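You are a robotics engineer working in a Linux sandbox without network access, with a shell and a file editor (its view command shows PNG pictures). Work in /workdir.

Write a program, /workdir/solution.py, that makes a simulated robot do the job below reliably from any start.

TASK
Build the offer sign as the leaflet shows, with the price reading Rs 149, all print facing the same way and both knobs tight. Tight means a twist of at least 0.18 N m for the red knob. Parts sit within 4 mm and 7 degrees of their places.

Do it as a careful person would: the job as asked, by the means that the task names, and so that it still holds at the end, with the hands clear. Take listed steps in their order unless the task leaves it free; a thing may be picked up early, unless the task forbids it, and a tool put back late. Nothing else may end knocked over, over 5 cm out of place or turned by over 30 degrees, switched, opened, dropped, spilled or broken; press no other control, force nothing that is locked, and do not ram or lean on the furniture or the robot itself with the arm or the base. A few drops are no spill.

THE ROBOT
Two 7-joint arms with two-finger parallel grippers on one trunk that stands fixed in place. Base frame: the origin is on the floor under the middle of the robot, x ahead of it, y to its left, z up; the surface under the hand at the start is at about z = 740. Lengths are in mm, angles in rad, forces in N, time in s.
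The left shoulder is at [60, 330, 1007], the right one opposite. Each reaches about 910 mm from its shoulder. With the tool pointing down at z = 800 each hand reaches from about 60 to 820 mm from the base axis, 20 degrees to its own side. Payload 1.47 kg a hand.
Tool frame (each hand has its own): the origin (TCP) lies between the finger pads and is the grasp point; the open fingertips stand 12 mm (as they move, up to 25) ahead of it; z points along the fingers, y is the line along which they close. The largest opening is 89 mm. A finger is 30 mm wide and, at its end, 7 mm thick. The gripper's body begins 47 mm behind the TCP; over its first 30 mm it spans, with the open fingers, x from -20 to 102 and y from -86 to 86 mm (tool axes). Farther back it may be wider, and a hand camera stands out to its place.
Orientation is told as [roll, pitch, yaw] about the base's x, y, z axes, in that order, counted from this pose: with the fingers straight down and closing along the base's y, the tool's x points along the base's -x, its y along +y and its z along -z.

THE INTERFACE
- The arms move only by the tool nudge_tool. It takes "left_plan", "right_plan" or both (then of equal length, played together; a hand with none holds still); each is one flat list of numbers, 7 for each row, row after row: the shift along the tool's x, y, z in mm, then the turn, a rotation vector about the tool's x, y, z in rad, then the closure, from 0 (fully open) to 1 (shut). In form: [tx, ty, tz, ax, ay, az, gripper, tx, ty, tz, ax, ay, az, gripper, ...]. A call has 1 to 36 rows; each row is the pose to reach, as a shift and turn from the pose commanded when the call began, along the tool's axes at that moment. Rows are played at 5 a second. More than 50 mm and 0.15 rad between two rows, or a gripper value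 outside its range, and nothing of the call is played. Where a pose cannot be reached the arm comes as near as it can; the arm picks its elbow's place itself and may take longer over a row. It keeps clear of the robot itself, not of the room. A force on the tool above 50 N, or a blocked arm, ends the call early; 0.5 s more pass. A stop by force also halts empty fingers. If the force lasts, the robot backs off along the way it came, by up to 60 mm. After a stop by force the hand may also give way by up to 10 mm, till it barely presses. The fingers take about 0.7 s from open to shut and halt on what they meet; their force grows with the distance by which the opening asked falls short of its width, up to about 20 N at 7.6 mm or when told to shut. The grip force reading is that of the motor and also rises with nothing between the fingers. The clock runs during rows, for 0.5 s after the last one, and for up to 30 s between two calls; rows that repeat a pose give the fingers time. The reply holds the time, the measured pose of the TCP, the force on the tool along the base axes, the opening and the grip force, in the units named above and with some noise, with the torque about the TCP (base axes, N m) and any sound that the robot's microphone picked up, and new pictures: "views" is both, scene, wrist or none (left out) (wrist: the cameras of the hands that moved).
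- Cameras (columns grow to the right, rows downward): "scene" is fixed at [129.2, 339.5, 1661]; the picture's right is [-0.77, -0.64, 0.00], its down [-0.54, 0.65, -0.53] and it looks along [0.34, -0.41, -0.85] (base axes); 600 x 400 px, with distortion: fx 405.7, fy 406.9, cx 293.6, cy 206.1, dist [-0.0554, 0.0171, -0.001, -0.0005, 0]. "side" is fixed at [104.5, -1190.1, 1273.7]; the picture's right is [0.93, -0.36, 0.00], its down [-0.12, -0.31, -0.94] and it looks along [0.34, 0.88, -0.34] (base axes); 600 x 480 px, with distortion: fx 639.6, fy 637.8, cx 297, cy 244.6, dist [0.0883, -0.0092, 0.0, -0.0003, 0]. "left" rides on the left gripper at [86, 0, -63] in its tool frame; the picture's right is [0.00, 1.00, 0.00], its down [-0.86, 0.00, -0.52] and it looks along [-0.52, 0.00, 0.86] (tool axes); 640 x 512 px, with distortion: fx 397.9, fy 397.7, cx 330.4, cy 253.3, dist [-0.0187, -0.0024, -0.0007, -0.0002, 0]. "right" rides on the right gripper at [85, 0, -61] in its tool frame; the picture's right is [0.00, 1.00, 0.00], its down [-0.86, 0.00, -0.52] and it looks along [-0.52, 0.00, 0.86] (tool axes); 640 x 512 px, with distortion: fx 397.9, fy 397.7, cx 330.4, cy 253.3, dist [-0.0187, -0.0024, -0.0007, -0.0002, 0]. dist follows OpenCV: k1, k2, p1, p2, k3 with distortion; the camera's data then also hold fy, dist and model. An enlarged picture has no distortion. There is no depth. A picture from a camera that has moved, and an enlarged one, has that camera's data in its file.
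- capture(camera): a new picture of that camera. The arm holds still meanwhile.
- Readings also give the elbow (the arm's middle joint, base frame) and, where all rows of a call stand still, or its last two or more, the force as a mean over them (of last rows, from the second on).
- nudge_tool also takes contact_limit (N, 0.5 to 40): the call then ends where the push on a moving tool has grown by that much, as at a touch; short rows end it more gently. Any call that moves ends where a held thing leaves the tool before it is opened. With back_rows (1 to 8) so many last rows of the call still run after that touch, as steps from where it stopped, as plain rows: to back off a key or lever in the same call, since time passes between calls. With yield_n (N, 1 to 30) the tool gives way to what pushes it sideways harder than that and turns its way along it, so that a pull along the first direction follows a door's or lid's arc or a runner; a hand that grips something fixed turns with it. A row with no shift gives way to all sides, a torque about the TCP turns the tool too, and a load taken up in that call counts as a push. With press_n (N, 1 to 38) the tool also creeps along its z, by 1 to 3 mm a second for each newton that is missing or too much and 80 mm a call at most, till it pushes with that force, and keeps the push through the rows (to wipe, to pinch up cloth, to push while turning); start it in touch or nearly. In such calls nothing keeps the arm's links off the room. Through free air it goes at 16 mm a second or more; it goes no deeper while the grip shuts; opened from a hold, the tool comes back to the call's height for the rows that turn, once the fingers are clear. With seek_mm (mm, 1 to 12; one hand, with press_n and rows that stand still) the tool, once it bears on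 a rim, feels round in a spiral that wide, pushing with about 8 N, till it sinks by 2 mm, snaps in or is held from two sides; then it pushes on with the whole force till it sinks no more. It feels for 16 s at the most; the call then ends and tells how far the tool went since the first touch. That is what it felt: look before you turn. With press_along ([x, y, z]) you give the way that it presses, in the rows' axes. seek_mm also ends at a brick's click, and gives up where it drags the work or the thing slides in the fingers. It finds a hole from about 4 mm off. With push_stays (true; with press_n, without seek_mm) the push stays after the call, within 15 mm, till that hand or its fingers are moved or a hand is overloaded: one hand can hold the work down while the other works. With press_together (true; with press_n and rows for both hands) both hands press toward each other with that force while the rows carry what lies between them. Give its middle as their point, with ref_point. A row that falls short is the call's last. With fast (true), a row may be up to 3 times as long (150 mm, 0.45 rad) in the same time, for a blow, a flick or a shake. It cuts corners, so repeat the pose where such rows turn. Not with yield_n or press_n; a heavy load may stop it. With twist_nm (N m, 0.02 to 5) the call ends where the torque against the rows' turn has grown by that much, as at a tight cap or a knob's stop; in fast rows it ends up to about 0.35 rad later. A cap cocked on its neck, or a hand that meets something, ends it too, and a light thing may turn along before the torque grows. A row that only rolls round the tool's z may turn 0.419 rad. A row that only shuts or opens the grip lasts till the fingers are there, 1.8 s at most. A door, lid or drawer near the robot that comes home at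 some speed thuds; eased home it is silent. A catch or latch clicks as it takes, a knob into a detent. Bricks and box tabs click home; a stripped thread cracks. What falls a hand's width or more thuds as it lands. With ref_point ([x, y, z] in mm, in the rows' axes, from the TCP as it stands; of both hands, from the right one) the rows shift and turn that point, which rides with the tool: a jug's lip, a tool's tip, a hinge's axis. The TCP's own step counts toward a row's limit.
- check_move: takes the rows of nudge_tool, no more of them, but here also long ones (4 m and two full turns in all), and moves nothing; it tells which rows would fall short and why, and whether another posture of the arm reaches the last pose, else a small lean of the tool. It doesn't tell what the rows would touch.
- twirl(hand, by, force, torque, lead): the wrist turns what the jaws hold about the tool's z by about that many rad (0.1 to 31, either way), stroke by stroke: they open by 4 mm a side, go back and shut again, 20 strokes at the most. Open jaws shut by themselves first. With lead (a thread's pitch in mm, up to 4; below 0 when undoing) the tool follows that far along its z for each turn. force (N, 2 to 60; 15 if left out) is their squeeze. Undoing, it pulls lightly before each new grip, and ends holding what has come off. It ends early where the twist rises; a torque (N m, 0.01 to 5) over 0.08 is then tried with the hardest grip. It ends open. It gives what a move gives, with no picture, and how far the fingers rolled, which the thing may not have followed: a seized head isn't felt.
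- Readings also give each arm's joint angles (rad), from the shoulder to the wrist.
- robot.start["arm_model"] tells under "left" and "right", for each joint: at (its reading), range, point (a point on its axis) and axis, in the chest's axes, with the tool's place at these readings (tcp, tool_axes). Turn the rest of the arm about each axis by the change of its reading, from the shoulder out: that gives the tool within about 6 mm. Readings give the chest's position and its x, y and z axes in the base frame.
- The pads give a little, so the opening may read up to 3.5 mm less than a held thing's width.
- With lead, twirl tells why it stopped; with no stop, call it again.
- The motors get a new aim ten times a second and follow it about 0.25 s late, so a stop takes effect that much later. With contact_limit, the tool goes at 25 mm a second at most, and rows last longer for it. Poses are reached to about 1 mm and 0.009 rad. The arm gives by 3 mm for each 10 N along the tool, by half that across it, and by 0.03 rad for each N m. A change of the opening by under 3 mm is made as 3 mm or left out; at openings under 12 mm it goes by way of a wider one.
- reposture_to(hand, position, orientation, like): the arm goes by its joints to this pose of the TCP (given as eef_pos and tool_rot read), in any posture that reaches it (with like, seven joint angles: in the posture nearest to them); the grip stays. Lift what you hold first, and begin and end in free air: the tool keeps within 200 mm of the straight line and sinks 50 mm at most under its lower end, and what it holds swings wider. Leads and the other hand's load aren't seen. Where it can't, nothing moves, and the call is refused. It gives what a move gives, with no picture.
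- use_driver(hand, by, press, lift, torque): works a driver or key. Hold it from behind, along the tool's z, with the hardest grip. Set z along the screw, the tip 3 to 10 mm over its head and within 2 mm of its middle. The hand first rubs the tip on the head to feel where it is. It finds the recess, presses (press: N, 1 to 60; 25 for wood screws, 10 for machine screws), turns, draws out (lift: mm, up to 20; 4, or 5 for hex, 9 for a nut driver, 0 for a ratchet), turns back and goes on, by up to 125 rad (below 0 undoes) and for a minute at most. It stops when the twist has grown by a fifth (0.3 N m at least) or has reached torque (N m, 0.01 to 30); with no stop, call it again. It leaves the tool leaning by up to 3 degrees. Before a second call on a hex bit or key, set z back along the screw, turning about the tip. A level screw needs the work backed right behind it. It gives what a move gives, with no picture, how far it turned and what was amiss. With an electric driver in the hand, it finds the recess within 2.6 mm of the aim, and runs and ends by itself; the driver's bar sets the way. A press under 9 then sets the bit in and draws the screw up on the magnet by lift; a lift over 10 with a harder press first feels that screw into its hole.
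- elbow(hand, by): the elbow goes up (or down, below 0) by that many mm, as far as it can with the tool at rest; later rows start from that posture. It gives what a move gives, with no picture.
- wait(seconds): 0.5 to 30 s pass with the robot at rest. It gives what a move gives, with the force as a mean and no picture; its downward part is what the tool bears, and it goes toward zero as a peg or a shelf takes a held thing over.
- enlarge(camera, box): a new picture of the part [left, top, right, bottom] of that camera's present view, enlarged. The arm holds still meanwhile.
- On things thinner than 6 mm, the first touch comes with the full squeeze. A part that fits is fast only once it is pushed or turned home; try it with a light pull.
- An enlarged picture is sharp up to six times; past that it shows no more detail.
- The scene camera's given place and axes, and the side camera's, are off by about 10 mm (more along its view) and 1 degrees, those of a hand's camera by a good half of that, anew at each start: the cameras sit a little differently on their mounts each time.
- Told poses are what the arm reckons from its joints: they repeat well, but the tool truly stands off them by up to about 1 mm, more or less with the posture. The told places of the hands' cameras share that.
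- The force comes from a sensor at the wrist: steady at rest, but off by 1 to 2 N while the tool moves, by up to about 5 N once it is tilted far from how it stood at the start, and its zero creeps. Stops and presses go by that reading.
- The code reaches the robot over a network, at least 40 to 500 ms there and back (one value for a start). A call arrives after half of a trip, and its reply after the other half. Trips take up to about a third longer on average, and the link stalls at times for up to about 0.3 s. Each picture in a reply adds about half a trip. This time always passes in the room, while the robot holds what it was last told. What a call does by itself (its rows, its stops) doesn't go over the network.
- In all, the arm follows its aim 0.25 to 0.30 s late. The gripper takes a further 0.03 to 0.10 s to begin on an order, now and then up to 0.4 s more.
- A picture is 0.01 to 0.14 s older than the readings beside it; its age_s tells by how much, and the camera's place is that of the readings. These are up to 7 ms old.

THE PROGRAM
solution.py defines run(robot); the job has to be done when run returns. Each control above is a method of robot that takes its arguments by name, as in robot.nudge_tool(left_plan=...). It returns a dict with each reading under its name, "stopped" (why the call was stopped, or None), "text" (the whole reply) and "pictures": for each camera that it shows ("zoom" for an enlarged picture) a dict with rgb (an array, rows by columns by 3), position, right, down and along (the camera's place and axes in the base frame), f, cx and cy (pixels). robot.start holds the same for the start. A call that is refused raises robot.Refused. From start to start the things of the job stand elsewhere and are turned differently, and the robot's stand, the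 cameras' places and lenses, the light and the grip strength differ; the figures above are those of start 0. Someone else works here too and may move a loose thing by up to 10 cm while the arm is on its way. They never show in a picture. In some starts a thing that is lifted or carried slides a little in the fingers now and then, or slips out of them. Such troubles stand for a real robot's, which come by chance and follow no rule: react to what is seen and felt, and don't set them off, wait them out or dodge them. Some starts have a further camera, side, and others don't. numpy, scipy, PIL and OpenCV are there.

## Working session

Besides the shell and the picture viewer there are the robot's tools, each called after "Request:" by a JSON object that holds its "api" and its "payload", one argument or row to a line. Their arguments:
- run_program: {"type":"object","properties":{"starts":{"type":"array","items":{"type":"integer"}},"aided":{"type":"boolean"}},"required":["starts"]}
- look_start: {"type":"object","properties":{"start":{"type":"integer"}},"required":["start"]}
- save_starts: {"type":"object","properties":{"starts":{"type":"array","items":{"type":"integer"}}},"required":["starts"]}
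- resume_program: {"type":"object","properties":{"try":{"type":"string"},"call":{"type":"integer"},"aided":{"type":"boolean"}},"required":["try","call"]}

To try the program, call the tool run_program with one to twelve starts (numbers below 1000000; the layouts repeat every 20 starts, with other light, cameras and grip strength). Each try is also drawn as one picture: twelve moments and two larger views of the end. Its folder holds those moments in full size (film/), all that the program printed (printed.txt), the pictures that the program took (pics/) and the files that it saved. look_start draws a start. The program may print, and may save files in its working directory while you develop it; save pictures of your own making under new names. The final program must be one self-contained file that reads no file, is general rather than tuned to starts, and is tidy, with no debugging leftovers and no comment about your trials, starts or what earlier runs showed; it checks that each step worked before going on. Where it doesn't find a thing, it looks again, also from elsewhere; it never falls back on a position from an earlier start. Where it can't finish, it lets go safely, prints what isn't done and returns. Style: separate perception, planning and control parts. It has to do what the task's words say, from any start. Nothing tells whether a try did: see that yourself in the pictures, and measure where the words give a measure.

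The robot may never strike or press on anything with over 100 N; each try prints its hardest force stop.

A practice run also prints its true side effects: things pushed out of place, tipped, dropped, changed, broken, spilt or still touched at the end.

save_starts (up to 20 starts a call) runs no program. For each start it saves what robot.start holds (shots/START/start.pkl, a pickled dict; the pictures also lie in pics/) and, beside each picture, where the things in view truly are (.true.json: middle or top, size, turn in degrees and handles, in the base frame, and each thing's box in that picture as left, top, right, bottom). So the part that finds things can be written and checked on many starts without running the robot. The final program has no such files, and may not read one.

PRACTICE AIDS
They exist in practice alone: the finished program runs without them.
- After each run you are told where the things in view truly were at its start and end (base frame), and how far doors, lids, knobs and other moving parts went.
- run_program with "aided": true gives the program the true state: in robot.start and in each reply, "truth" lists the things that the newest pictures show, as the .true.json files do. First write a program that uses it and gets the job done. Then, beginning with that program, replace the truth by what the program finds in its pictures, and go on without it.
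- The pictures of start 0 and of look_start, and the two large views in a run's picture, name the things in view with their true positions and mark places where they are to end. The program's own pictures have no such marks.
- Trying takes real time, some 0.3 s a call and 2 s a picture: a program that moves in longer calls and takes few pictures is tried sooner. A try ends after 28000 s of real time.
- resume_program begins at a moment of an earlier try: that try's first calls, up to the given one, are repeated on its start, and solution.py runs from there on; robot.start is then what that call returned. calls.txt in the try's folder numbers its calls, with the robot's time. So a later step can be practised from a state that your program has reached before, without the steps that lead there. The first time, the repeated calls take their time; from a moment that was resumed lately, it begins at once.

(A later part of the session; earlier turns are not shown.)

Request:
{"api": "run_program", "payload": {
  "starts": [340,341,342,343,344,345,346,347,348,349,350,351]
}}

```text
start 340: the program ran to its end; ended at 1180 s after 678 calls; force stops 0; side effects: none; picture: runs/068_start340/film.png
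truly, at the start (base frame, mm): sign foot middle [439.0, -47.0, 757.0], turned -147.0 degrees; sign post middle [369.0, 179.0, 824.0], turned -88.0 degrees; sign post middle [439.0, 182.0, 824.0], turned -88.0 degrees; red price rail middle [536.0, 315.0, 761.0], turned -170.0 degrees; rupee price block middle [426.0, -318.0, 781.0], turned -89.0 degrees; one price block middle [499.0, -242.0, 781.0], turned -89.0 degrees; four price block middle [502.0, -386.0, 781.0], turned -89.0 degrees; nine price block middle [424.0, -243.0, 781.0], turned -89.0 degrees; black top rail middle [436.0, 252.0, 768.0], turned 2.0 degrees; offer poster middle [573.0, -313.0, 781.0], turned -89.0 degrees; red knob middle [368.0, -276.0, 754.0], turned 91.0 degrees; red knob middle [369.0, -356.0, 754.0], turned 91.0 degrees; seven price block middle [427.0, -390.0, 781.0], turned -89.0 degrees; five price block middle [501.0, -314.0, 781.0], turned -89.0 degrees; sign frame tray middle [435.0, 257.0, 754.0], turned -88.0 degrees; price block tray middle [466.0, -314.0, 752.0], turned -89.0 degrees
truly, at the end (base frame, mm): sign foot middle [439.0, -47.0, 757.0], turned -147.0 degrees; sign post middle [523.0, 8.0, 830.0], turned -150.0 degrees; sign post middle [355.0, -101.0, 830.0], turned -151.0 degrees; red price rail middle [439.0, -47.0, 815.0], turned -147.0 degrees; rupee price block middle [488.0, -15.0, 846.0], turned -144.0 degrees; one price block middle [454.0, -37.0, 846.0], turned -145.0 degrees; four price block middle [423.0, -58.0, 846.0], turned -145.0 degrees; nine price block middle [387.0, -81.0, 846.0], turned -145.0 degrees; black top rail middle [438.0, -47.0, 900.0], turned -147.0 degrees; offer poster middle [439.0, -47.0, 932.0], turned -147.0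 degrees; red knob middle [523.0, 8.0, 905.0], turned 95.0 degrees; red knob middle [354.0, -101.0, 905.0], turned 95.0 degrees; seven price block middle [426.0, -390.0, 781.0], turned -89.0 degrees; five price block middle [499.0, -314.0, 781.0], turned -89.0 degrees; price block tray middle [464.0, -314.0, 752.0], turned -89.0 degrees; sign frame tray middle [435.0, 257.0, 754.0], turned -88.0 degrees
The sign is built.

start 341: the program ran to its end; ended at 1594 s after 793 calls; force stops 0; side effects: none; picture: runs/068_start341/film.png
truly, at the start (base frame, mm): sign foot middle [686.0, -22.0, 757.0], turned -130.0 degrees; sign post middle [567.0, 193.0, 824.0], turned -91.0 degrees; sign post middle [637.0, 193.0, 824.0], turned -91.0 degrees; red price rail middle [659.0, 341.0, 763.0], turned 13.0 degrees; rupee price block middle [628.0, -305.0, 781.0], turned -91.0 degrees; one price block middle [704.0, -231.0, 781.0], turned -91.0 degrees; four price block middle [702.0, -375.0, 781.0], turned -91.0 degrees; nine price block middle [629.0, -230.0, 781.0], turned -91.0 degrees; black top rail middle [637.0, 263.0, 768.0], turned -1.0 degrees; offer poster middle [775.0, -304.0, 781.0], turned -91.0 degrees; red knob middle [572.0, -261.0, 754.0], turned 89.0 degrees; red knob middle [570.0, -341.0, 754.0], turned 89.0 degrees; sign frame tray middle [637.0, 268.0, 754.0], turned -91.0 degrees; seven price block middle [627.0, -377.0, 781.0], turned -91.0 degrees; five price block middle [703.0, -303.0, 781.0], turned -91.0 degrees; price block tray middle [668.0, -303.0, 752.0], turned -91.0 degrees
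truly, at the end (base frame, mm): sign foot middle [554.0, -6.0, 757.0], turned -90.0 degrees; sign post middle [554.0, -107.0, 830.0], turned -94.0 degrees; sign post middle [554.0, 94.0, 830.0], turned 177.0 degrees; red price rail middle [554.0, -6.0, 815.0], turned -90.0 degrees; rupee price block middle [554.0, 53.0, 846.0], turned -88.0 degrees; one price block middle [554.0, 12.0, 846.0], turned -88.0 degrees; four price block middle [554.0, -26.0, 846.0], turned -88.0 degrees; nine price block middle [554.0, -68.0, 846.0], turned -88.0 degrees; black top rail middle [554.0, -7.0, 900.0], turned -89.0 degrees; offer poster middle [554.0, -6.0, 932.0], turned -89.0 degrees; red knob middle [554.0, -107.0, 905.0], turned 150.0 degrees; red knob middle [554.0, 94.0, 905.0], turned -25.0 degrees; seven price block middle [608.0, -368.0, 781.0], turned -87.0 degrees
The sign is built.

start 342: the program ran to its end; ended at 1266 s after 708 calls; force stops 0; side effects: none; picture: runs/068_start342/film.png
truly, at the start (base frame, mm): sign foot middle [587.0, 49.0, 757.0], turned -87.0 degrees; sign post middle [500.0, 297.0, 824.0], turned -93.0 degrees; sign post middle [570.0, 294.0, 824.0], turned -93.0 degrees; red price rail middle [462.0, 291.0, 759.0], turned -94.0 degrees; rupee price block middle [502.0, -212.0, 781.0], turned -93.0 degrees; one price block middle [581.0, -141.0, 781.0], turned -93.0 degrees; four price block middle [596.0, -313.0, 779.0], turned 177.0 degrees; nine price block middle [506.0, -137.0, 781.0], turned -93.0 degrees; black top rail middle [689.0, 245.0, 764.0], turned -88.0 degrees; offer poster middle [651.0, -217.0, 781.0], turned -93.0 degrees; red knob middle [448.0, -166.0, 754.0], turned 87.0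 degrees; red knob middle [443.0, -246.0, 754.0], turned 87.0 degrees; seven price block middle [498.0, -284.0, 781.0], turned -93.0 degrees; five price block middle [577.0, -213.0, 781.0], turned -93.0 degrees; price block tray middle [542.0, -211.0, 752.0], turned -93.0 degrees; sign frame tray middle [574.0, 369.0, 754.0], turned -93.0 degrees
truly, at the end (base frame, mm): sign foot middle [549.0, 54.0, 757.0], turned -61.0 degrees; sign post middle [598.0, -34.0, 830.0], turned -155.0 degrees; sign post middle [500.0, 141.0, 830.0], turned -154.0 degrees; red price rail middle [549.0, 54.0, 815.0], turned -61.0 degrees; rupee price block middle [520.0, 106.0, 846.0], turned -58.0 degrees; one price block middle [540.0, 70.0, 846.0], turned -59.0 degrees; four price block middle [559.0, 37.0, 846.0], turned -59.0 degrees; nine price block middle [579.0, 0.0, 846.0], turned -59.0 degrees; black top rail middle [549.0, 53.0, 900.0], turned -61.0 degrees; offer poster middle [550.0, 53.0, 932.0], turned -60.0 degrees; red knob middle [598.0, -34.0, 905.0], turned 179.0 degrees; red knob middle [500.0, 141.0, 905.0], turned 5.0 degrees; seven price block middle [499.0, -284.0, 781.0], turned -93.0 degrees; sign frame tray middle [574.0, 369.0, 754.0], turned -93.0 degrees
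The sign is built.

start 343: the program ran to its end; ended at 1459 s after 764 calls; force stops 0; side effects: none; picture: runs/068_start343/film.png
truly, at the start (base frame, mm): sign foot middle [552.0, -61.0, 757.0], turned -13.0 degrees; sign post middle [414.0, 249.0, 824.0], turned -110.0 degrees; sign post middle [480.0, 225.0, 824.0], turned -110.0 degrees; red price rail middle [528.0, 356.0, 763.0], turned -20.0 degrees; rupee price block middle [475.0, -268.0, 781.0], turned -90.0 degrees; one price block middle [550.0, -193.0, 781.0], turned -90.0 degrees; four price block middle [550.0, -337.0, 781.0], turned -90.0 degrees; nine price block middle [475.0, -193.0, 781.0], turned -90.0 degrees; black top rail middle [482.0, 273.0, 768.0], turned 164.0 degrees; offer poster middle [622.0, -265.0, 781.0], turned -90.0 degrees; red knob middle [418.0, -225.0, 754.0], turned 90.0 degrees; red knob middle [418.0, -305.0, 754.0], turned 90.0 degrees; seven price block middle [475.0, -340.0, 781.0], turned -90.0 degrees; sign frame tray middle [506.0, 295.0, 754.0], turned -110.0 degrees; five price block middle [550.0, -265.0, 781.0], turned -90.0 degrees; price block tray middle [515.0, -265.0, 752.0], turned -90.0 degrees
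truly, at the end (base frame, mm): sign foot middle [537.0, -44.0, 757.0], turned -11.0 degrees; sign post middle [438.0, -25.0, 830.0], turned 166.0 degrees; sign post middle [635.0, -63.0, 830.0], turned -15.0 degrees; red price rail middle [537.0, -44.0, 815.0], turned -11.0 degrees; rupee price block middle [478.0, -33.0, 846.0], turned -9.0 degrees; one price block middle [519.0, -40.0, 846.0], turned -8.0 degrees; four price block middle [556.0, -47.0, 846.0], turned -9.0 degrees; nine price block middle [598.0, -56.0, 846.0], turned -9.0 degrees; black top rail middle [537.0, -44.0, 900.0], turned 170.0 degrees; offer poster middle [538.0, -44.0, 932.0], turned -10.0 degrees; red knob middle [438.0, -25.0, 905.0], turned 52.0 degrees; red knob middle [635.0, -63.0, 905.0], turned 46.0 degrees; seven price block middle [474.0, -340.0, 781.0], turned -90.0 degrees; sign frame tray middle [506.0, 295.0, 754.0], turned -110.0 degrees; five price block middle [549.0, -265.0, 781.0], turned -90.0 degrees; price block tray middle [514.0, -265.0, 752.0], turned -90.0 degrees
The sign is built.

start 344: the program ran to its end; ended at 1404 s after 770 calls; force stops 0; side effects: none; picture: runs/068_start344/film.png
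truly, at the start (base frame, mm): sign foot middle [610.0, -8.0, 757.0], turned 174.0 degrees; sign post middle [508.0, 265.0, 824.0], turned -91.0 degrees; sign post middle [578.0, 264.0, 824.0], turned -91.0 degrees; red price rail middle [543.0, 396.0, 763.0], turned 176.0 degrees; rupee price block middle [517.0, -221.0, 781.0], turned -86.0 degrees; one price block middle [587.0, -142.0, 781.0], turned -86.0 degrees; four price block middle [596.0, -286.0, 781.0], turned -86.0 degrees; nine price block middle [512.0, -147.0, 781.0], turned -86.0 degrees; black top rail middle [553.0, 469.0, 753.0], turned -5.0 degrees; offer poster middle [664.0, -209.0, 781.0], turned -86.0 degrees; red knob middle [458.0, -182.0, 754.0], turned 94.0 degrees; red knob middle [463.0, -262.0, 754.0], turned 94.0 degrees; seven price block middle [522.0, -293.0, 781.0], turned -86.0 degrees; five price block middle [592.0, -214.0, 781.0], turned -86.0 degrees; price block tray middle [557.0, -216.0, 752.0], turned -86.0 degrees; sign frame tray middle [579.0, 338.0, 754.0], turned -91.0 degrees
truly, at the end (base frame, mm): sign foot middle [546.0, 1.0, 757.0], turned 174.0 degrees; sign post middle [446.0, 11.0, 830.0], turned -99.0 degrees; sign post middle [645.0, -8.0, 830.0], turned 171.0 degrees; red price rail middle [546.0, 2.0, 815.0], turned 174.0 degrees; rupee price block middle [605.0, -4.0, 846.0], turned 176.0 degrees; one price block middle [564.0, 0.0, 846.0], turned 176.0 degrees; four price block middle [526.0, 3.0, 846.0], turned 177.0 degrees; nine price block middle [484.0, 8.0, 846.0], turned 177.0 degrees; black top rail middle [545.0, 1.0, 900.0], turned -5.0 degrees; offer poster middle [546.0, 1.0, 932.0], turned 175.0 degrees; red knob middle [446.0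, 11.0, 905.0], turned 58.0 degrees; red knob middle [645.0, -8.0, 905.0], turned 62.0 degrees; seven price block middle [520.0, -293.0, 781.0], turned -87.0 degrees; sign frame tray middle [579.0, 338.0, 754.0], turned -91.0 degrees
The sign is built.

start 345: the program ran to its end; ended at 1379 s after 746 calls; force stops 0; side effects: none; picture: runs/068_start345/film.png
truly, at the start (base frame, mm): sign foot middle [416.0, -34.0, 757.0], turned 86.0 degrees; sign post middle [363.0, 196.0, 824.0], turned -103.0 degrees; sign post middle [431.0, 181.0, 824.0], turned -103.0 degrees; red price rail middle [508.0, 295.0, 763.0], turned 168.0 degrees; rupee price block middle [451.0, -309.0, 781.0], turned -96.0 degrees; one price block middle [534.0, -243.0, 781.0], turned -96.0 degrees; four price block middle [495.0, -484.0, 750.0], turned 158.0 degrees; nine price block middle [459.0, -235.0, 781.0], turned -96.0 degrees; black top rail middle [447.0, 249.0, 768.0], turned -13.0 degrees; offer poster middle [599.0, -323.0, 781.0], turned -96.0 degrees; red knob middle [399.0, -260.0, 754.0], turned 84.0 degrees; red knob middle [390.0, -339.0, 754.0], turned 84.0 degrees; sign frame tray middle [448.0, 254.0, 754.0], turned -103.0 degrees; seven price block middle [443.0, -381.0, 781.0], turned -96.0 degrees; five price block middle [526.0, -315.0, 781.0], turned -96.0 degrees; price block tray middle [491.0, -311.0, 752.0], turned -96.0 degrees
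truly, at the end (base frame, mm): sign foot middle [416.0, -34.0, 757.0], turned 86.0 degrees; sign post middle [423.0, 66.0, 830.0], turned -8.0 degrees; sign post middle [409.0, -134.0, 830.0], turned 173.0 degrees; red price rail middle [415.0, -34.0, 815.0], turned 86.0 degrees; rupee price block middle [411.0, -93.0, 846.0], turned 88.0 degrees; one price block middle [414.0, -53.0, 846.0], turned 89.0 degrees; four price block middle [417.0, -14.0, 846.0], turned 88.0 degrees; nine price block middle [420.0, 28.0, 846.0], turned 88.0 degrees; black top rail middle [416.0, -34.0, 900.0], turned -94.0 degrees; offer poster middle [415.0, -32.0, 932.0], turned 86.0 degrees; red knob middle [423.0, 66.0, 905.0], turned 145.0 degrees; red knob middle [409.0, -134.0, 905.0], turned 151.0 degrees; seven price block middle [444.0, -381.0, 781.0], turned -96.0 degrees; five price block middle [527.0, -315.0, 781.0], turned -96.0 degrees; price block tray middle [492.0, -311.0, 752.0], turned -96.0 degrees; sign frame tray middle [448.0, 254.0, 754.0], turned -103.0 degrees
The sign is built.

start 346: the program ran to its end; ended at 1405 s after 762 calls; force stops 0; side effects: none; picture: runs/068_start346/film.png
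truly, at the start (base frame, mm): sign foot middle [674.0, -15.0, 757.0], turned 175.0 degrees; sign post middle [605.0, 220.0, 824.0], turned -92.0 degrees; sign post middle [675.0, 217.0, 824.0], turned -92.0 degrees; red price rail middle [660.0, 383.0, 762.0], turned -171.0 degrees; rupee price block middle [614.0, -256.0, 781.0], turned -96.0 degrees; one price block middle [696.0, -188.0, 781.0], turned -96.0 degrees; four price block middle [746.0, -425.0, 750.0], turned 141.0 degrees; nine price block middle [622.0, -181.0, 781.0], turned -96.0 degrees; black top rail middle [523.0, 189.0, 758.0], turned 104.0 degrees; offer poster middle [761.0, -267.0, 781.0], turned -96.0 degrees; red knob middle [562.0, -207.0, 754.0], turned 84.0 degrees; red knob middle [554.0, -287.0, 754.0], turned 84.0 degrees; seven price block middle [607.0, -327.0, 781.0], turned -96.0 degrees; sign frame tray middle [678.0, 292.0, 754.0], turned -92.0 degrees; five price block middle [689.0, -260.0, 781.0], turned -96.0 degrees; price block tray middle [654.0, -257.0, 752.0], turned -96.0 degrees
truly, at the end (base frame, mm): sign foot middle [624.0, -14.0, 757.0], turned 179.0 degrees; sign post middle [724.0, -15.0, 830.0], turned -3.0 degrees; sign post middle [524.0, -13.0, 830.0], turned -5.0 degrees; red price rail middle [623.0, -14.0, 815.0], turned 179.0 degrees; rupee price block middle [683.0, -14.0, 846.0], turned -178.0 degrees; one price block middle [642.0, -14.0, 846.0], turned -177.0 degrees; four price block middle [604.0, -14.0, 846.0], turned -178.0 degrees; nine price block middle [562.0, -13.0, 846.0], turned -178.0 degrees; black top rail middle [623.0, -14.0, 900.0], turned 0.0 degrees; offer poster middle [623.0, -13.0, 932.0], turned 180.0 degrees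; red knob middle [524.0, -13.0, 905.0], turned 63.0 degrees; red knob middle [724.0, -15.0, 905.0], turned 103.0 degrees; seven price block middle [605.0, -327.0, 781.0], turned -96.0 degrees
The sign is built.

start 347: the program ran to its end; ended at 1338 s after 725 calls; force stops 0; side effects: none; picture: runs/068_start347/film.png
truly, at the start (base frame, mm): sign foot middle [593.0, -29.0, 757.0], turned -13.0 degrees; sign post middle [478.0, 223.0, 824.0], turned -94.0 degrees; sign post middle [548.0, 219.0, 824.0], turned -94.0 degrees; red price rail middle [550.0, 414.0, 754.0], turned 176.0 degrees; rupee price block middle [536.0, -265.0, 781.0], turned -100.0 degrees; one price block middle [623.0, -204.0, 781.0], turned -100.0 degrees; four price block middle [598.0, -346.0, 781.0], turned -100.0 degrees; nine price block middle [549.0, -191.0, 781.0], turned -100.0 degrees; black top rail middle [553.0, 288.0, 768.0], turned -4.0 degrees; offer poster middle [682.0, -288.0, 781.0], turned -100.0 degrees; red knob middle [488.0, -213.0, 754.0], turned 80.0 degrees; red knob middle [474.0, -292.0, 754.0], turned 80.0 degrees; seven price block middle [524.0, -336.0, 781.0], turned -100.0 degrees; five price block middle [611.0, -275.0, 781.0], turned -100.0 degrees; price block tray middle [576.0, -269.0, 752.0], turned -100.0 degrees; sign frame tray middle [553.0, 293.0, 754.0], turned -94.0 degrees
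truly, at the end (base frame, mm): sign foot middle [539.0, -1.0, 757.0], turned -2.0 degrees; sign post middle [639.0, -5.0, 830.0], turned 84.0 degrees; sign post middle [439.0, 3.0, 830.0], turned -95.0 degrees; red price rail middle [539.0, -1.0, 815.0], turned -2.0 degrees; rupee price block middle [480.0, 1.0, 846.0], turned 0.0 degrees; one price block middle [521.0, -1.0, 846.0], turned 1.0 degrees; four price block middle [558.0, -2.0, 846.0], turned 0.0 degrees; nine price block middle [601.0, -4.0, 846.0], turned 0.0 degrees; black top rail middle [540.0, -1.0, 900.0], turned -2.0 degrees; offer poster middle [539.0, -1.0, 932.0], turned -1.0 degrees; red knob middle [639.0, -5.0, 905.0], turned 57.0 degrees; red knob middle [439.0, 2.0, 905.0], turned 59.0 degrees; seven price block middle [523.0, -336.0, 781.0], turned -100.0 degrees; sign frame tray middle [553.0, 293.0, 754.0], turned -94.0 degrees
The sign is built.

start 348: the program ran to its end; ended at 1414 s after 773 calls; force stops 0; side effects: none; picture: runs/068_start348/film.png
truly, at the start (base frame, mm): sign foot middle [533.0, 43.0, 757.0], turned -17.0 degrees; sign post middle [445.0, 270.0, 824.0], turned -90.0 degrees; sign post middle [515.0, 270.0, 824.0], turned -90.0 degrees; red price rail middle [451.0, 425.0, 763.0], turned -155.0 degrees; rupee price block middle [477.0, -211.0, 781.0], turned -87.0 degrees; one price block middle [549.0, -133.0, 781.0], turned -87.0 degrees; four price block middle [612.0, -335.0, 773.0], turned -18.0 degrees; nine price block middle [474.0, -137.0, 781.0], turned -87.0 degrees; black top rail middle [515.0, 340.0, 768.0], turned 0.0 degrees; offer poster middle [624.0, -202.0, 781.0], turned -87.0 degrees; red knob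 middle [418.0, -171.0, 754.0], turned 93.0 degrees; red knob middle [422.0, -251.0, 754.0], turned 93.0 degrees; five price block middle [552.0, -205.0, 781.0], turned -87.0 degrees; seven price block middle [480.0, -283.0, 781.0], turned -87.0 degrees; price block tray middle [517.0, -207.0, 752.0], turned -87.0 degrees; sign frame tray middle [515.0, 345.0, 754.0], turned -90.0 degrees
truly, at the end (base frame, mm): sign foot middle [501.0, 48.0, 757.0], turned -18.0 degrees; sign post middle [596.0, 17.0, 830.0], turned 68.0 degrees; sign post middle [407.0, 79.0, 830.0], turned 159.0 degrees; red price rail middle [501.0, 48.0, 815.0], turned -18.0 degrees; rupee price block middle [445.0, 66.0, 846.0], turned -19.0 degrees; one price block middle [483.0, 53.0, 846.0], turned -20.0 degrees; four price block middle [520.0, 42.0, 846.0], turned -19.0 degrees; nine price block middle [560.0, 28.0, 846.0], turned -19.0 degrees; black top rail middle [502.0, 48.0, 900.0], turned -18.0 degrees; offer poster middle [503.0, 48.0, 932.0], turned -18.0 degrees; red knob middle [407.0, 79.0, 905.0], turned 45.0 degrees; red knob middle [596.0, 17.0, 905.0], turned 38.0 degrees; seven price block middle [480.0, -284.0, 781.0], turned -87.0 degrees; sign frame tray middle [515.0, 345.0, 754.0], turned -90.0 degrees
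The sign is built.

start 349: the program ran to its end; ended at 1430 s after 720 calls; force stops 0; side effects: none; picture: runs/068_start349/film.png
truly, at the start (base frame, mm): sign foot middle [486.0, -98.0, 757.0], turned 155.0 degrees; sign post middle [462.0, 115.0, 824.0], turned -79.0 degrees; sign post middle [531.0, 129.0, 824.0], turned -79.0 degrees; red price rail middle [518.0, 257.0, 763.0], turned 7.0 degrees; rupee price block middle [470.0, -369.0, 781.0], turned -94.0 degrees; one price block middle [551.0, -300.0, 781.0], turned -94.0 degrees; four price block middle [539.0, -443.0, 781.0], turned -94.0 degrees; nine price block middle [476.0, -294.0, 781.0], turned -94.0 degrees; black top rail middle [517.0, 198.0, 768.0], turned 11.0 degrees; offer poster middle [617.0, -377.0, 781.0], turned -94.0 degrees; red knob middle [416.0, -321.0, 754.0], turned 86.0 degrees; red knob middle [410.0, -401.0, 754.0], turned 86.0 degrees; seven price block middle [464.0, -440.0, 781.0], turned -94.0 degrees; five price block middle [545.0, -371.0, 781.0], turned -94.0 degrees; price block tray middle [510.0, -369.0, 752.0], turned -94.0 degrees; sign frame tray middle [516.0, 203.0, 754.0], turned -79.0 degrees
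truly, at the end (base frame, mm): sign foot middle [475.0, -69.0, 757.0], turned 172.0 degrees; sign post middle [575.0, -84.0, 830.0], turned -101.0 degrees; sign post middle [376.0, -55.0, 830.0], turned -102.0 degrees; red price rail middle [475.0, -69.0, 815.0], turned 172.0 degrees; rupee price block middle [534.0, -78.0, 846.0], turned 175.0 degrees; one price block middle [494.0, -72.0, 846.0], turned 174.0 degrees; four price block middle [456.0, -67.0, 846.0], turned 174.0 degrees; nine price block middle [414.0, -60.0, 846.0], turned 174.0 degrees; black top rail middle [475.0, -69.0, 900.0], turned -8.0 degrees; offer poster middle [475.0, -70.0, 932.0], turned 172.0 degrees; red knob middle [376.0, -55.0, 905.0], turned 55.0 degrees; red knob middle [575.0, -84.0, 905.0], turned 54.0 degrees; seven price block middle [463.0, -441.0, 781.0], turned -94.0 degrees; five price block middle [544.0, -371.0, 781.0], turned -94.0 degrees; price block tray middle [508.0, -369.0, 752.0], turned -94.0 degrees
The sign is built.

start 350: the program ran to its end; ended at 1328 s after 716 calls; force stops 0; side effects: none; picture: runs/068_start350/film.png
truly, at the start (base frame, mm): sign foot middle [509.0, -53.0, 757.0], turned 33.0 degrees; sign post middle [386.0, 163.0, 824.0], turned -90.0 degrees; sign post middle [456.0, 162.0, 824.0], turned -90.0 degrees; red price rail middle [443.0, 344.0, 761.0], turned -3.0 degrees; rupee price block middle [443.0, -311.0, 781.0], turned -91.0 degrees; one price block middle [520.0, -238.0, 781.0], turned -91.0 degrees; four price block middle [552.0, -473.0, 750.0], turned -163.0 degrees; nine price block middle [445.0, -236.0, 781.0], turned -91.0 degrees; black top rail middle [427.0, 258.0, 768.0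], turned 179.0 degrees; offer poster middle [590.0, -312.0, 781.0], turned -91.0 degrees; red knob middle [387.0, -267.0, 754.0], turned 89.0 degrees; red knob middle [385.0, -347.0, 754.0], turned 89.0 degrees; seven price block middle [441.0, -383.0, 781.0], turned -91.0 degrees; five price block middle [518.0, -310.0, 781.0], turned -91.0 degrees; price block tray middle [483.0, -309.0, 752.0], turned -91.0 degrees; sign frame tray middle [457.0, 237.0, 754.0], turned -90.0 degrees
truly, at the end (base frame, mm): sign foot middle [509.0, -53.0, 757.0], turned 33.0 degrees; sign post middle [593.0, 1.0, 830.0], turned -151.0 degrees; sign post middle [425.0, -107.0, 830.0], turned -60.0 degrees; red price rail middle [509.0, -53.0, 815.0], turned 33.0 degrees; rupee price block middle [460.0, -85.0, 846.0], turned 34.0 degrees; one price block middle [494.0, -63.0, 846.0], turned 34.0 degrees; four price block middle [525.0, -42.0, 846.0], turned 35.0 degrees; nine price block middle [561.0, -20.0, 846.0], turned 30.0 degrees; black top rail middle [508.0, -53.0, 900.0], turned -147.0 degrees; offer poster middle [508.0, -51.0, 932.0], turned 33.0 degrees; red knob middle [425.0, -107.0, 905.0], turned 96.0 degrees; red knob middle [593.0, 1.0, 905.0], turned 81.0 degrees; seven price block middle [441.0, -383.0, 781.0], turned -91.0 degrees; five price block middle [518.0, -310.0, 781.0], turned -91.0 degrees; price block tray middle [483.0, -309.0, 752.0], turned -91.0 degrees; sign frame tray middle [457.0, 237.0, 754.0], turned -90.0 degrees
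The sign is built.

start 351: the program ran to its end; ended at 1475 s after 735 calls; force stops 0; side effects: none; picture: runs/068_start351/film.png
truly, at the start (base frame, mm): sign foot middle [532.0, 83.0, 757.0], turned -16.0 degrees; sign post middle [426.0, 347.0, 824.0], turned -106.0 degrees; sign post middle [493.0, 328.0, 824.0], turned -106.0 degrees; red price rail middle [583.0, 475.0, 763.0], turned -178.0 degrees; rupee price block middle [491.0, -157.0, 781.0], turned -97.0 degrees; one price block middle [575.0, -92.0, 781.0], turned -97.0 degrees; four price block middle [557.0, -234.0, 781.0], turned -97.0 degrees; nine price block middle [501.0, -82.0, 781.0], turned -97.0 degrees; black top rail middle [512.0, 395.0, 768.0], turned -16.0 degrees; offer poster middle [638.0, -172.0, 781.0], turned -97.0 degrees; red knob middle [440.0, -107.0, 754.0], turned 83.0 degrees; red knob middle [430.0, -186.0, 754.0], turned 83.0 degrees; seven price block middle [482.0, -228.0, 781.0], turned -97.0 degrees; five price block middle [566.0, -163.0, 781.0], turned -97.0 degrees; price block tray middle [531.0, -159.0, 752.0], turned -97.0 degrees; sign frame tray middle [513.0, 400.0, 754.0], turned -106.0 degrees
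truly, at the end (base frame, mm): sign foot middle [515.0, 80.0, 757.0], turned -22.0 degrees; sign post middle [422.0, 117.0, 830.0], turned 155.0 degrees; sign post middle [607.0, 42.0, 830.0], turned -26.0 degrees; red price rail middle [515.0, 80.0, 815.0], turned -22.0 degrees; rupee price block middle [460.0, 102.0, 846.0], turned -22.0 degrees; one price block middle [498.0, 86.0, 846.0], turned -21.0 degrees; four price block middle [533.0, 71.0, 846.0], turned -21.0 degrees; nine price block middle [572.0, 56.0, 846.0], turned -20.0 degrees; black top rail middle [514.0, 81.0, 900.0], turned -22.0 degrees; offer poster middle [514.0, 81.0, 932.0], turned -22.0 degrees; red knob middle [607.0, 42.0, 905.0], turned 35.0 degrees; red knob middle [422.0, 117.0, 905.0], turned 41.0 degrees; sign frame tray middle [513.0, 400.0, 754.0], turned -106.0 degrees; seven price block middle [482.0, -228.0, 781.0], turned -97.0 degrees
The sign is built.
```

```bash
cd /workdir; cmp solution.py dev/final_068.py && echo same; wc -l solution.py; ls runs | tail -15; grep -n "open(\|pickle\|truth\|\.json" solution.py | head
```

```text
same
2555 solution.py
067_start327
067_start332
067_start335
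068_start340
068_start341
068_start342
068_start343
068_start344
068_start345
068_start346
068_start347
068_start348
068_start349
068_start350
068_start351
```

View /workdir/runs/068_start345/film.png

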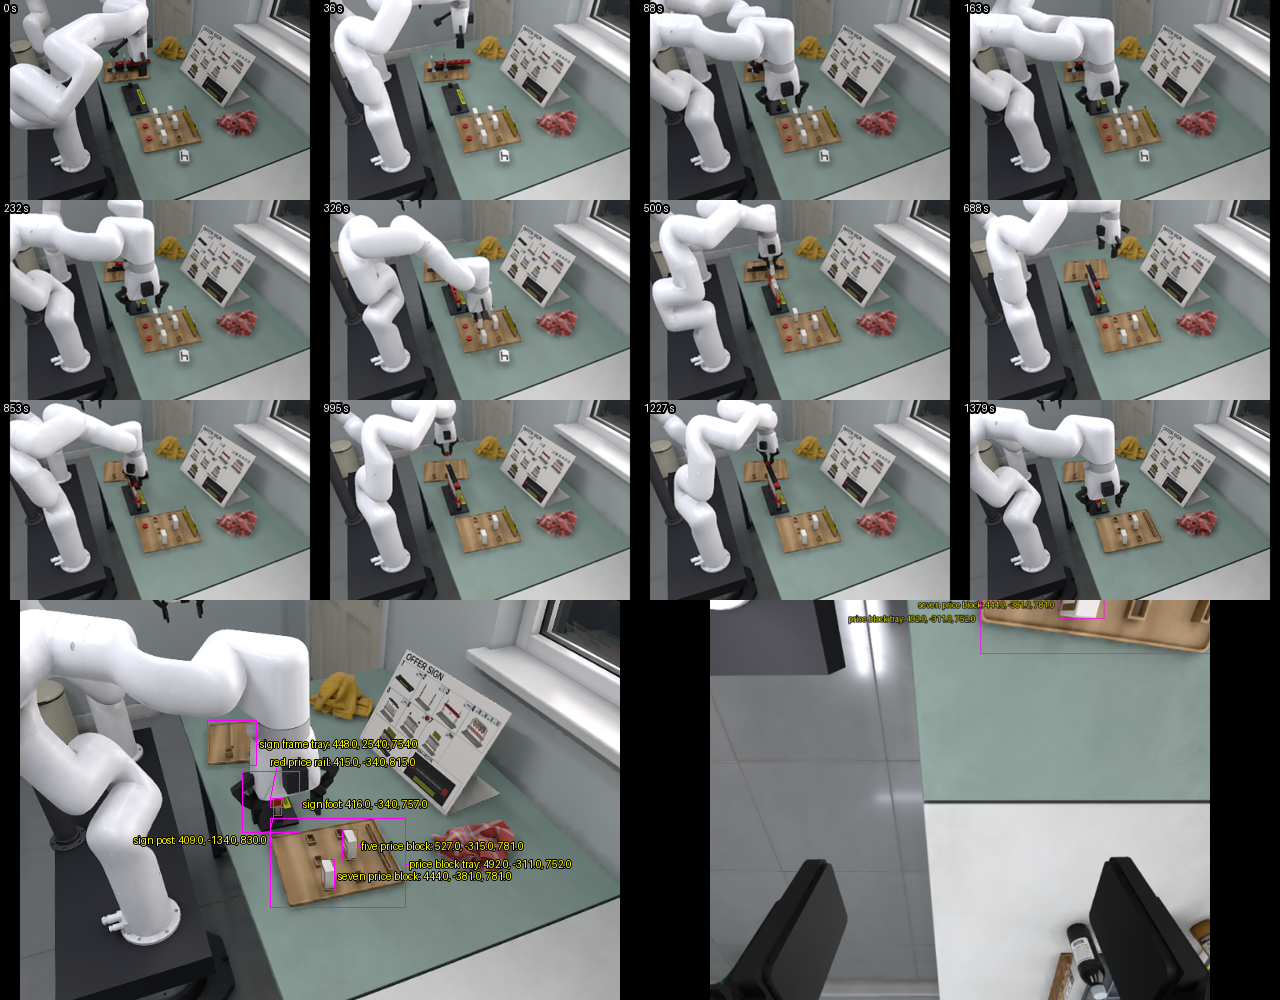

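Request:
{"api": "run_program", "payload": {
  "starts": [352,353,354,355,356,357,358,359]
}}

```text
start 352: the program ran to its end; ended at 1279 s after 732 calls; force stops 0; side effects: none; picture: runs/069_start352/film.png
truly, at the start (base frame, mm): sign foot middle [576.0, -115.0, 757.0], turned 166.0 degrees; sign post middle [504.0, 113.0, 824.0], turned -89.0 degrees; sign post middle [574.0, 114.0, 824.0], turned -89.0 degrees; red price rail middle [513.0, 283.0, 762.0], turned -14.0 degrees; rupee price block middle [546.0, -389.0, 781.0], turned -103.0 degrees; one price block middle [636.0, -333.0, 781.0], turned -103.0 degrees; four price block middle [604.0, -473.0, 781.0], turned -103.0 degrees; nine price block middle [563.0, -316.0, 781.0], turned -103.0 degrees; black top rail middle [654.0, 100.0, 764.0], turned -98.0 degrees; offer poster middle [690.0, -419.0, 781.0], turned -103.0 degrees; red knob middle [501.0, -335.0, 754.0], turned 77.0 degrees; red knob middle [483.0, -412.0, 754.0], turned 77.0 degrees; seven price block middle [530.0, -459.0, 781.0], turned -103.0 degrees; five price block middle [620.0, -403.0, 781.0], turned -103.0 degrees; sign frame tray middle [572.0, 189.0, 754.0], turned -89.0 degrees; price block tray middle [586.0, -395.0, 752.0], turned -103.0 degrees
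truly, at the end (base frame, mm): sign foot middle [441.0, -114.0, 757.0], turned 94.0 degrees; sign post middle [447.0, -214.0, 830.0], turned 0.0 degrees; sign post middle [435.0, -14.0, 830.0], turned -1.0 degrees; red price rail middle [441.0, -114.0, 815.0], turned 93.0 degrees; rupee price block middle [444.0, -174.0, 846.0], turned 96.0 degrees; one price block middle [442.0, -133.0, 846.0], turned 95.0 degrees; four price block middle [440.0, -95.0, 846.0], turned 96.0 degrees; nine price block middle [437.0, -52.0, 846.0], turned 96.0 degrees; black top rail middle [440.0, -115.0, 900.0], turned -86.0 degrees; offer poster middle [440.0, -116.0, 932.0], turned 93.0 degrees; red knob middle [434.0, -15.0, 905.0], turned 156.0 degrees; red knob middle [447.0, -214.0, 905.0], turned -180.0 degrees; seven price block middle [530.0, -459.0, 781.0], turned -103.0 degrees; five price block middle [620.0, -403.0, 781.0], turned -103.0 degrees; price block tray middle [586.0, -395.0, 752.0], turned -103.0 degrees
The sign is built.

start 353: the program ran to its end; ended at 1297 s after 715 calls; force stops 0; side effects: none; picture: runs/069_start353/film.png
truly, at the start (base frame, mm): sign foot middle [494.0, -35.0, 757.0], turned -120.0 degrees; sign post middle [445.0, 178.0, 824.0], turned -95.0 degrees; sign post middle [514.0, 173.0, 824.0], turned -95.0 degrees; red price rail middle [568.0, 304.0, 763.0], turned 2.0 degrees; rupee price block middle [489.0, -303.0, 781.0], turned -91.0 degrees; one price block middle [566.0, -230.0, 781.0], turned -91.0 degrees; four price block middle [628.0, -437.0, 773.0], turned 172.0 degrees; nine price block middle [491.0, -228.0, 781.0], turned -91.0 degrees; black top rail middle [616.0, 223.0,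 767.0], turned -177.0 degrees; offer poster middle [636.0, -303.0, 781.0], turned -91.0 degrees; red knob middle [433.0, -259.0, 754.0], turned 89.0 degrees; red knob middle [432.0, -339.0, 754.0], turned 89.0 degrees; seven price block middle [488.0, -375.0, 781.0], turned -91.0 degrees; five price block middle [564.0, -302.0, 781.0], turned -91.0 degrees; sign frame tray middle [521.0, 247.0, 754.0], turned -95.0 degrees; price block tray middle [529.0, -301.0, 752.0], turned -91.0 degrees
truly, at the end (base frame, mm): sign foot middle [494.0, -35.0, 757.0], turned -120.0 degrees; sign post middle [443.0, -122.0, 830.0], turned -124.0 degrees; sign post middle [544.0, 51.0, 830.0], turned 147.0 degrees; red price rail middle [494.0, -35.0, 815.0], turned -120.0 degrees; rupee price block middle [523.0, 16.0, 846.0], turned -118.0 degrees; one price block middle [503.0, -19.0, 846.0], turned -118.0 degrees; four price block middle [484.0, -52.0, 846.0], turned -118.0 degrees; nine price block middle [463.0, -89.0, 846.0], turned -118.0 degrees; black top rail middle [493.0, -35.0, 900.0], turned 60.0 degrees; offer poster middle [493.0, -35.0, 932.0], turned -120.0 degrees; red knob middle [544.0, 51.0, 905.0], turned 120.0 degrees; red knob middle [443.0, -122.0, 905.0], turned 121.0 degrees; seven price block middle [487.0, -375.0, 781.0], turned -91.0 degrees; five price block middle [563.0, -302.0, 781.0], turned -91.0 degrees; price block tray middle [528.0, -301.0, 752.0], turned -91.0 degrees
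The sign is built.

start 354: the program ran to its end; ended at 1270 s after 714 calls; force stops 0; side effects: none; picture: runs/069_start354/film.png
truly, at the start (base frame, mm): sign foot middle [654.0, 37.0, 757.0], turned -92.0 degrees; sign post middle [545.0, 220.0, 824.0], turned -90.0 degrees; sign post middle [615.0, 220.0, 824.0], turned -90.0 degrees; red price rail middle [609.0, 418.0, 758.0], turned 149.0 degrees; rupee price block middle [572.0, -271.0, 781.0], turned -95.0 degrees; one price block middle [654.0, -203.0, 781.0], turned -95.0 degrees; four price block middle [640.0, -347.0, 781.0], turned -95.0 degrees; nine price block middle [579.0, -196.0, 781.0], turned -95.0 degrees; black top rail middle [700.0, 291.0, 767.0], turned -165.0 degrees; offer poster middle [719.0, -282.0, 781.0], turned -95.0 degrees; red knob middle [520.0, -222.0, 754.0], turned 85.0 degrees; red knob middle [512.0, -302.0, 754.0], turned 85.0 degrees; seven price block middle [565.0, -342.0, 781.0], turned -95.0 degrees; five price block middle [647.0, -275.0, 781.0], turned -95.0 degrees; price block tray middle [612.0, -272.0, 752.0], turned -95.0 degrees; sign frame tray middle [615.0, 295.0, 754.0], turned -90.0 degrees
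truly, at the end (base frame, mm): sign foot middle [561.0, 45.0, 757.0], turned -38.0 degrees; sign post middle [639.0, -17.0, 830.0], turned -132.0 degrees; sign post middle [482.0, 107.0, 830.0], turned -131.0 degrees; red price rail middle [561.0, 46.0, 815.0], turned -38.0 degrees; rupee price block middle [514.0, 82.0, 846.0], turned -36.0 degrees; one price block middle [546.0, 57.0, 846.0], turned -36.0 degrees; four price block middle [576.0, 34.0, 846.0], turned -36.0 degrees; nine price block middle [609.0, 8.0, 846.0], turned -36.0 degrees; black top rail middle [561.0, 45.0, 900.0], turned 142.0 degrees; offer poster middle [561.0, 46.0, 932.0], turned -38.0 degrees; red knob middle [639.0, -17.0, 905.0], turned 22.0 degrees; red knob middle [482.0, 107.0, 905.0], turned -156.0 degrees; seven price block middle [565.0, -342.0, 781.0], turned -95.0 degrees
The sign is built.

start 355: the program ran to its end; ended at 1882 s after 835 calls; force stops 0; side effects: none; picture: runs/069_start355/film.png
truly, at the start (base frame, mm): sign foot middle [589.0, 67.0, 757.0], turned 3.0 degrees; sign post middle [553.0, 300.0, 824.0], turned -101.0 degrees; sign post middle [621.0, 287.0, 824.0], turned -101.0 degrees; red price rail middle [648.0, 425.0, 763.0], turned -11.0 degrees; rupee price block middle [593.0, -227.0, 781.0], turned -99.0 degrees; one price block middle [680.0, -165.0, 781.0], turned -99.0 degrees; four price block middle [696.0, -314.0, 766.0], turned -99.0 degrees; nine price block middle [606.0, -153.0, 781.0], turned -99.0 degrees; black top rail middle [635.0, 356.0, 768.0], turned -11.0 degrees; offer poster middle [741.0, -248.0, 781.0], turned -99.0 degrees; red knob middle [544.0, -175.0, 754.0], turned 81.0 degrees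; red knob middle [531.0, -254.0, 754.0], turned 81.0 degrees; sign frame tray middle [635.0, 361.0, 754.0], turned -101.0 degrees
truly, at the end (base frame, mm): sign foot middle [544.0, 33.0, 757.0], turned -47.0 degrees; sign post middle [476.0, 106.0, 830.0], turned -140.0 degrees; sign post middle [613.0, -40.0, 830.0], turned -141.0 degrees; red price rail middle [545.0, 33.0, 815.0], turned -47.0 degrees; rupee price block middle [504.0, 75.0, 846.0], turned -46.0 degrees; one price block middle [532.0, 46.0, 846.0], turned -45.0 degrees; four price block middle [558.0, 18.0, 846.0], turned -45.0 degrees; nine price block middle [587.0, -13.0, 846.0], turned -47.0 degrees; black top rail middle [545.0, 32.0, 900.0], turned -47.0 degrees; offer poster middle [545.0, 33.0, 932.0], turned -47.0 degrees; red knob middle [613.0, -40.0, 905.0], turned -125.0 degrees; red knob middle [476.0, 106.0, 905.0], turned -164.0 degrees; seven price block middle [578.0, -297.0, 781.0], turned -100.0 degrees
The sign is built.

start 356: the program ran to its end; ended at 1377 s after 787 calls; force stops 0; side effects: none; picture: runs/069_start356/film.png
truly, at the start (base frame, mm): sign foot middle [618.0, -9.0, 757.0], turned -31.0 degrees; sign post middle [562.0, 225.0, 824.0], turned -95.0 degrees; sign post middle [632.0, 219.0, 824.0], turned -95.0 degrees; red price rail middle [678.0, 375.0, 763.0], turned 166.0 degrees; rupee price block middle [574.0, -261.0, 781.0], turned -93.0 degrees; one price block middle [652.0, -189.0, 781.0], turned -93.0 degrees; four price block middle [666.0, -413.0, 750.0], turned -3.0 degrees; nine price block middle [577.0, -186.0, 781.0], turned -93.0 degrees; black top rail middle [638.0, 289.0, 768.0], turned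 -5.0 degrees; offer poster middle [721.0, -265.0, 781.0], turned -93.0 degrees; red knob middle [519.0, -215.0, 754.0], turned 87.0 degrees; red knob middle [515.0, -295.0, 754.0], turned 87.0 degrees; seven price block middle [570.0, -333.0, 781.0], turned -93.0 degrees; five price block middle [649.0, -261.0, 781.0], turned -93.0 degrees; price block tray middle [614.0, -260.0, 752.0], turned -93.0 degrees; sign frame tray middle [638.0, 294.0, 754.0], turned -95.0 degrees
truly, at the end (base frame, mm): sign foot middle [526.0, -3.0, 757.0], turned -64.0 degrees; sign post middle [482.0, 87.0, 830.0], turned -67.0 degrees; sign post middle [571.0, -93.0, 830.0], turned 23.0 degrees; red price rail middle [526.0, -3.0, 815.0], turned -64.0 degrees; rupee price block middle [500.0, 50.0, 846.0], turned -61.0 degrees; one price block middle [518.0, 14.0, 846.0], turned -62.0 degrees; four price block middle [535.0, -20.0, 846.0], turned -61.0 degrees; nine price block middle [554.0, -59.0, 846.0], turned -61.0 degrees; black top rail middle [526.0, -2.0, 900.0], turned -63.0 degrees; offer poster middle [526.0, -3.0, 932.0], turned -63.0 degrees; red knob middle [571.0, -93.0, 905.0], turned 5.0 degrees; red knob middle [482.0, 87.0, 905.0], turned -3.0 degrees; seven price block middle [568.0, -333.0, 781.0], turned -93.0 degrees
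The sign is built.

start 357: the program ran to its end; ended at 1359 s after 786 calls; force stops 0; side effects: none; picture: runs/069_start357/film.png
truly, at the start (base frame, mm): sign foot middle [559.0, 75.0, 757.0], turned 171.0 degrees; sign post middle [494.0, 304.0, 824.0], turned -113.0 degrees; sign post middle [558.0, 277.0, 824.0], turned -113.0 degrees; red price rail middle [613.0, 406.0, 763.0], turned -23.0 degrees; rupee price block middle [510.0, -202.0, 781.0], turned -92.0 degrees; one price block middle [588.0, -130.0, 781.0], turned -92.0 degrees; four price block middle [653.0, -367.0, 750.0], turned 25.0 degrees; nine price block middle [513.0, -127.0, 781.0], turned -92.0 degrees; black top rail middle [579.0, 352.0, 768.0], turned 162.0 degrees; offer poster middle [657.0, -205.0, 781.0], turned -92.0 degrees; red knob middle [455.0, -157.0, 754.0], turned 88.0 degrees; red knob middle [452.0, -237.0, 754.0], turned 88.0 degrees; seven price block middle [507.0, -274.0, 781.0], turned -92.0 degrees; five price block middle [585.0, -202.0, 781.0], turned -92.0 degrees; sign frame tray middle [587.0, 346.0, 754.0], turned -113.0 degrees; price block tray middle [550.0, -201.0, 752.0], turned -92.0 degrees
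truly, at the end (base frame, mm): sign foot middle [534.0, 57.0, 757.0], turned 154.0 degrees; sign post middle [624.0, 13.0, 830.0], turned 150.0 degrees; sign post middle [444.0, 101.0, 830.0], turned 60.0 degrees; red price rail middle [534.0, 57.0, 815.0], turned 154.0 degrees; rupee price block middle [587.0, 31.0, 846.0], turned 157.0 degrees; one price block middle [550.0, 49.0, 846.0], turned 156.0 degrees; four price block middle [516.0, 65.0, 846.0], turned 156.0 degrees; nine price block middle [478.0, 84.0, 846.0], turned 156.0 degrees; black top rail middle [534.0, 56.0, 900.0], turned 154.0 degrees; offer poster middle [534.0, 57.0, 932.0], turned 154.0 degrees; red knob middle [624.0, 13.0, 905.0], turned -105.0 degrees; red knob middle [444.0, 101.0, 905.0], turned -141.0 degrees; seven price block middle [506.0, -274.0, 781.0], turned -92.0 degrees; sign frame tray middle [587.0, 346.0, 754.0], turned -113.0 degrees
The sign is built.

start 358: the program ran to its end; ended at 1334 s after 713 calls; force stops 0; side effects: none; picture: runs/069_start358/film.png
truly, at the start (base frame, mm): sign foot middle [616.0, -44.0, 757.0], turned -47.0 degrees; sign post middle [550.0, 161.0, 824.0], turned -83.0 degrees; sign post middle [620.0, 170.0, 824.0], turned -83.0 degrees; red price rail middle [538.0, 308.0, 763.0], turned 174.0 degrees; rupee price block middle [570.0, -303.0, 781.0], turned -91.0 degrees; one price block middle [646.0, -229.0, 781.0], turned -91.0 degrees; four price block middle [682.0, -385.0, 779.0], turned 121.0 degrees; nine price block middle [571.0, -228.0, 781.0], turned -91.0 degrees; black top rail middle [611.0, 239.0, 768.0], turned 7.0 degrees; offer poster middle [717.0, -302.0, 781.0], turned -91.0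 degrees; red knob middle [513.0, -259.0, 754.0], turned 89.0 degrees; red knob middle [512.0, -339.0, 754.0], turned 89.0 degrees; five price block middle [645.0, -301.0, 781.0], turned -91.0 degrees; seven price block middle [568.0, -375.0, 781.0], turned -91.0 degrees; price block tray middle [610.0, -300.0, 752.0], turned -91.0 degrees; sign frame tray middle [610.0, 244.0, 754.0], turned -83.0 degrees
truly, at the end (base frame, mm): sign foot middle [529.0, -41.0, 757.0], turned -88.0 degrees; sign post middle [526.0, 59.0, 830.0], turned 179.0 degrees; sign post middle [532.0, -141.0, 830.0], turned -2.0 degrees; red price rail middle [529.0, -41.0, 815.0], turned -88.0 degrees; rupee price block middle [527.0, 18.0, 846.0], turned -86.0 degrees; one price block middle [528.0, -23.0, 846.0], turned -86.0 degrees; four price block middle [529.0, -60.0, 846.0], turned -86.0 degrees; nine price block middle [531.0, -103.0, 846.0], turned -86.0 degrees; black top rail middle [529.0, -41.0, 900.0], turned -88.0 degrees; offer poster middle [528.0, -41.0, 932.0], turned -88.0 degrees; red knob middle [526.0, 59.0, 905.0], turned 157.0 degrees; red knob middle [532.0, -142.0, 905.0], turned 152.0 degrees; seven price block middle [567.0, -374.0, 781.0], turned -91.0 degrees
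The sign is built.

start 359: the program ran to its end; ended at 1433 s after 779 calls; force stops 0; side effects: none; picture: runs/069_start359/film.png
truly, at the start (base frame, mm): sign foot middle [611.0, 22.0, 757.0], turned 8.0 degrees; sign post middle [474.0, 273.0, 824.0], turned -93.0 degrees; sign post middle [544.0, 269.0, 824.0], turned -93.0 degrees; red price rail middle [552.0, 408.0, 763.0], turned -3.0 degrees; rupee price block middle [505.0, -226.0, 781.0], turned -93.0 degrees; one price block middle [584.0, -155.0, 781.0], turned -93.0 degrees; four price block middle [605.0, -314.0, 780.0], turned 159.0 degrees; nine price block middle [509.0, -151.0, 781.0], turned -93.0 degrees; black top rail middle [548.0, 338.0, 768.0], turned -3.0 degrees; offer poster middle [652.0, -231.0, 781.0], turned -93.0 degrees; red knob middle [450.0, -180.0, 754.0], turned 87.0 degrees; red knob middle [446.0, -260.0, 754.0], turned 87.0 degrees; seven price block middle [501.0, -298.0, 781.0], turned -93.0 degrees; five price block middle [580.0, -227.0, 781.0], turned -93.0 degrees; price block tray middle [545.0, -225.0, 752.0], turned -93.0 degrees; sign frame tray middle [548.0, 343.0, 754.0], turned -93.0 degrees
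truly, at the end (base frame, mm): sign foot middle [528.0, 23.0, 757.0], turned 5.0 degrees; sign post middle [628.0, 31.0, 830.0], turned 90.0 degrees; sign post middle [428.0, 16.0, 830.0], turned -179.0 degrees; red price rail middle [528.0, 24.0, 815.0], turned 5.0 degrees; rupee price block middle [469.0, 19.0, 846.0], turned 6.0 degrees; one price block middle [510.0, 22.0, 846.0], turned 7.0 degrees; four price block middle [548.0, 25.0, 846.0], turned 8.0 degrees; nine price block middle [590.0, 28.0, 846.0], turned 7.0 degrees; black top rail middle [527.0, 24.0, 900.0], turned 5.0 degrees; offer poster middle [527.0, 25.0, 932.0], turned 5.0 degrees; red knob middle [428.0, 16.0, 905.0], turned 71.0 degrees; red knob middle [628.0, 31.0, 905.0], turned 62.0 degrees; seven price block middle [500.0, -298.0, 781.0], turned -94.0 degrees; sign frame tray middle [548.0, 343.0, 754.0], turned -93.0 degrees
The sign is built.
```

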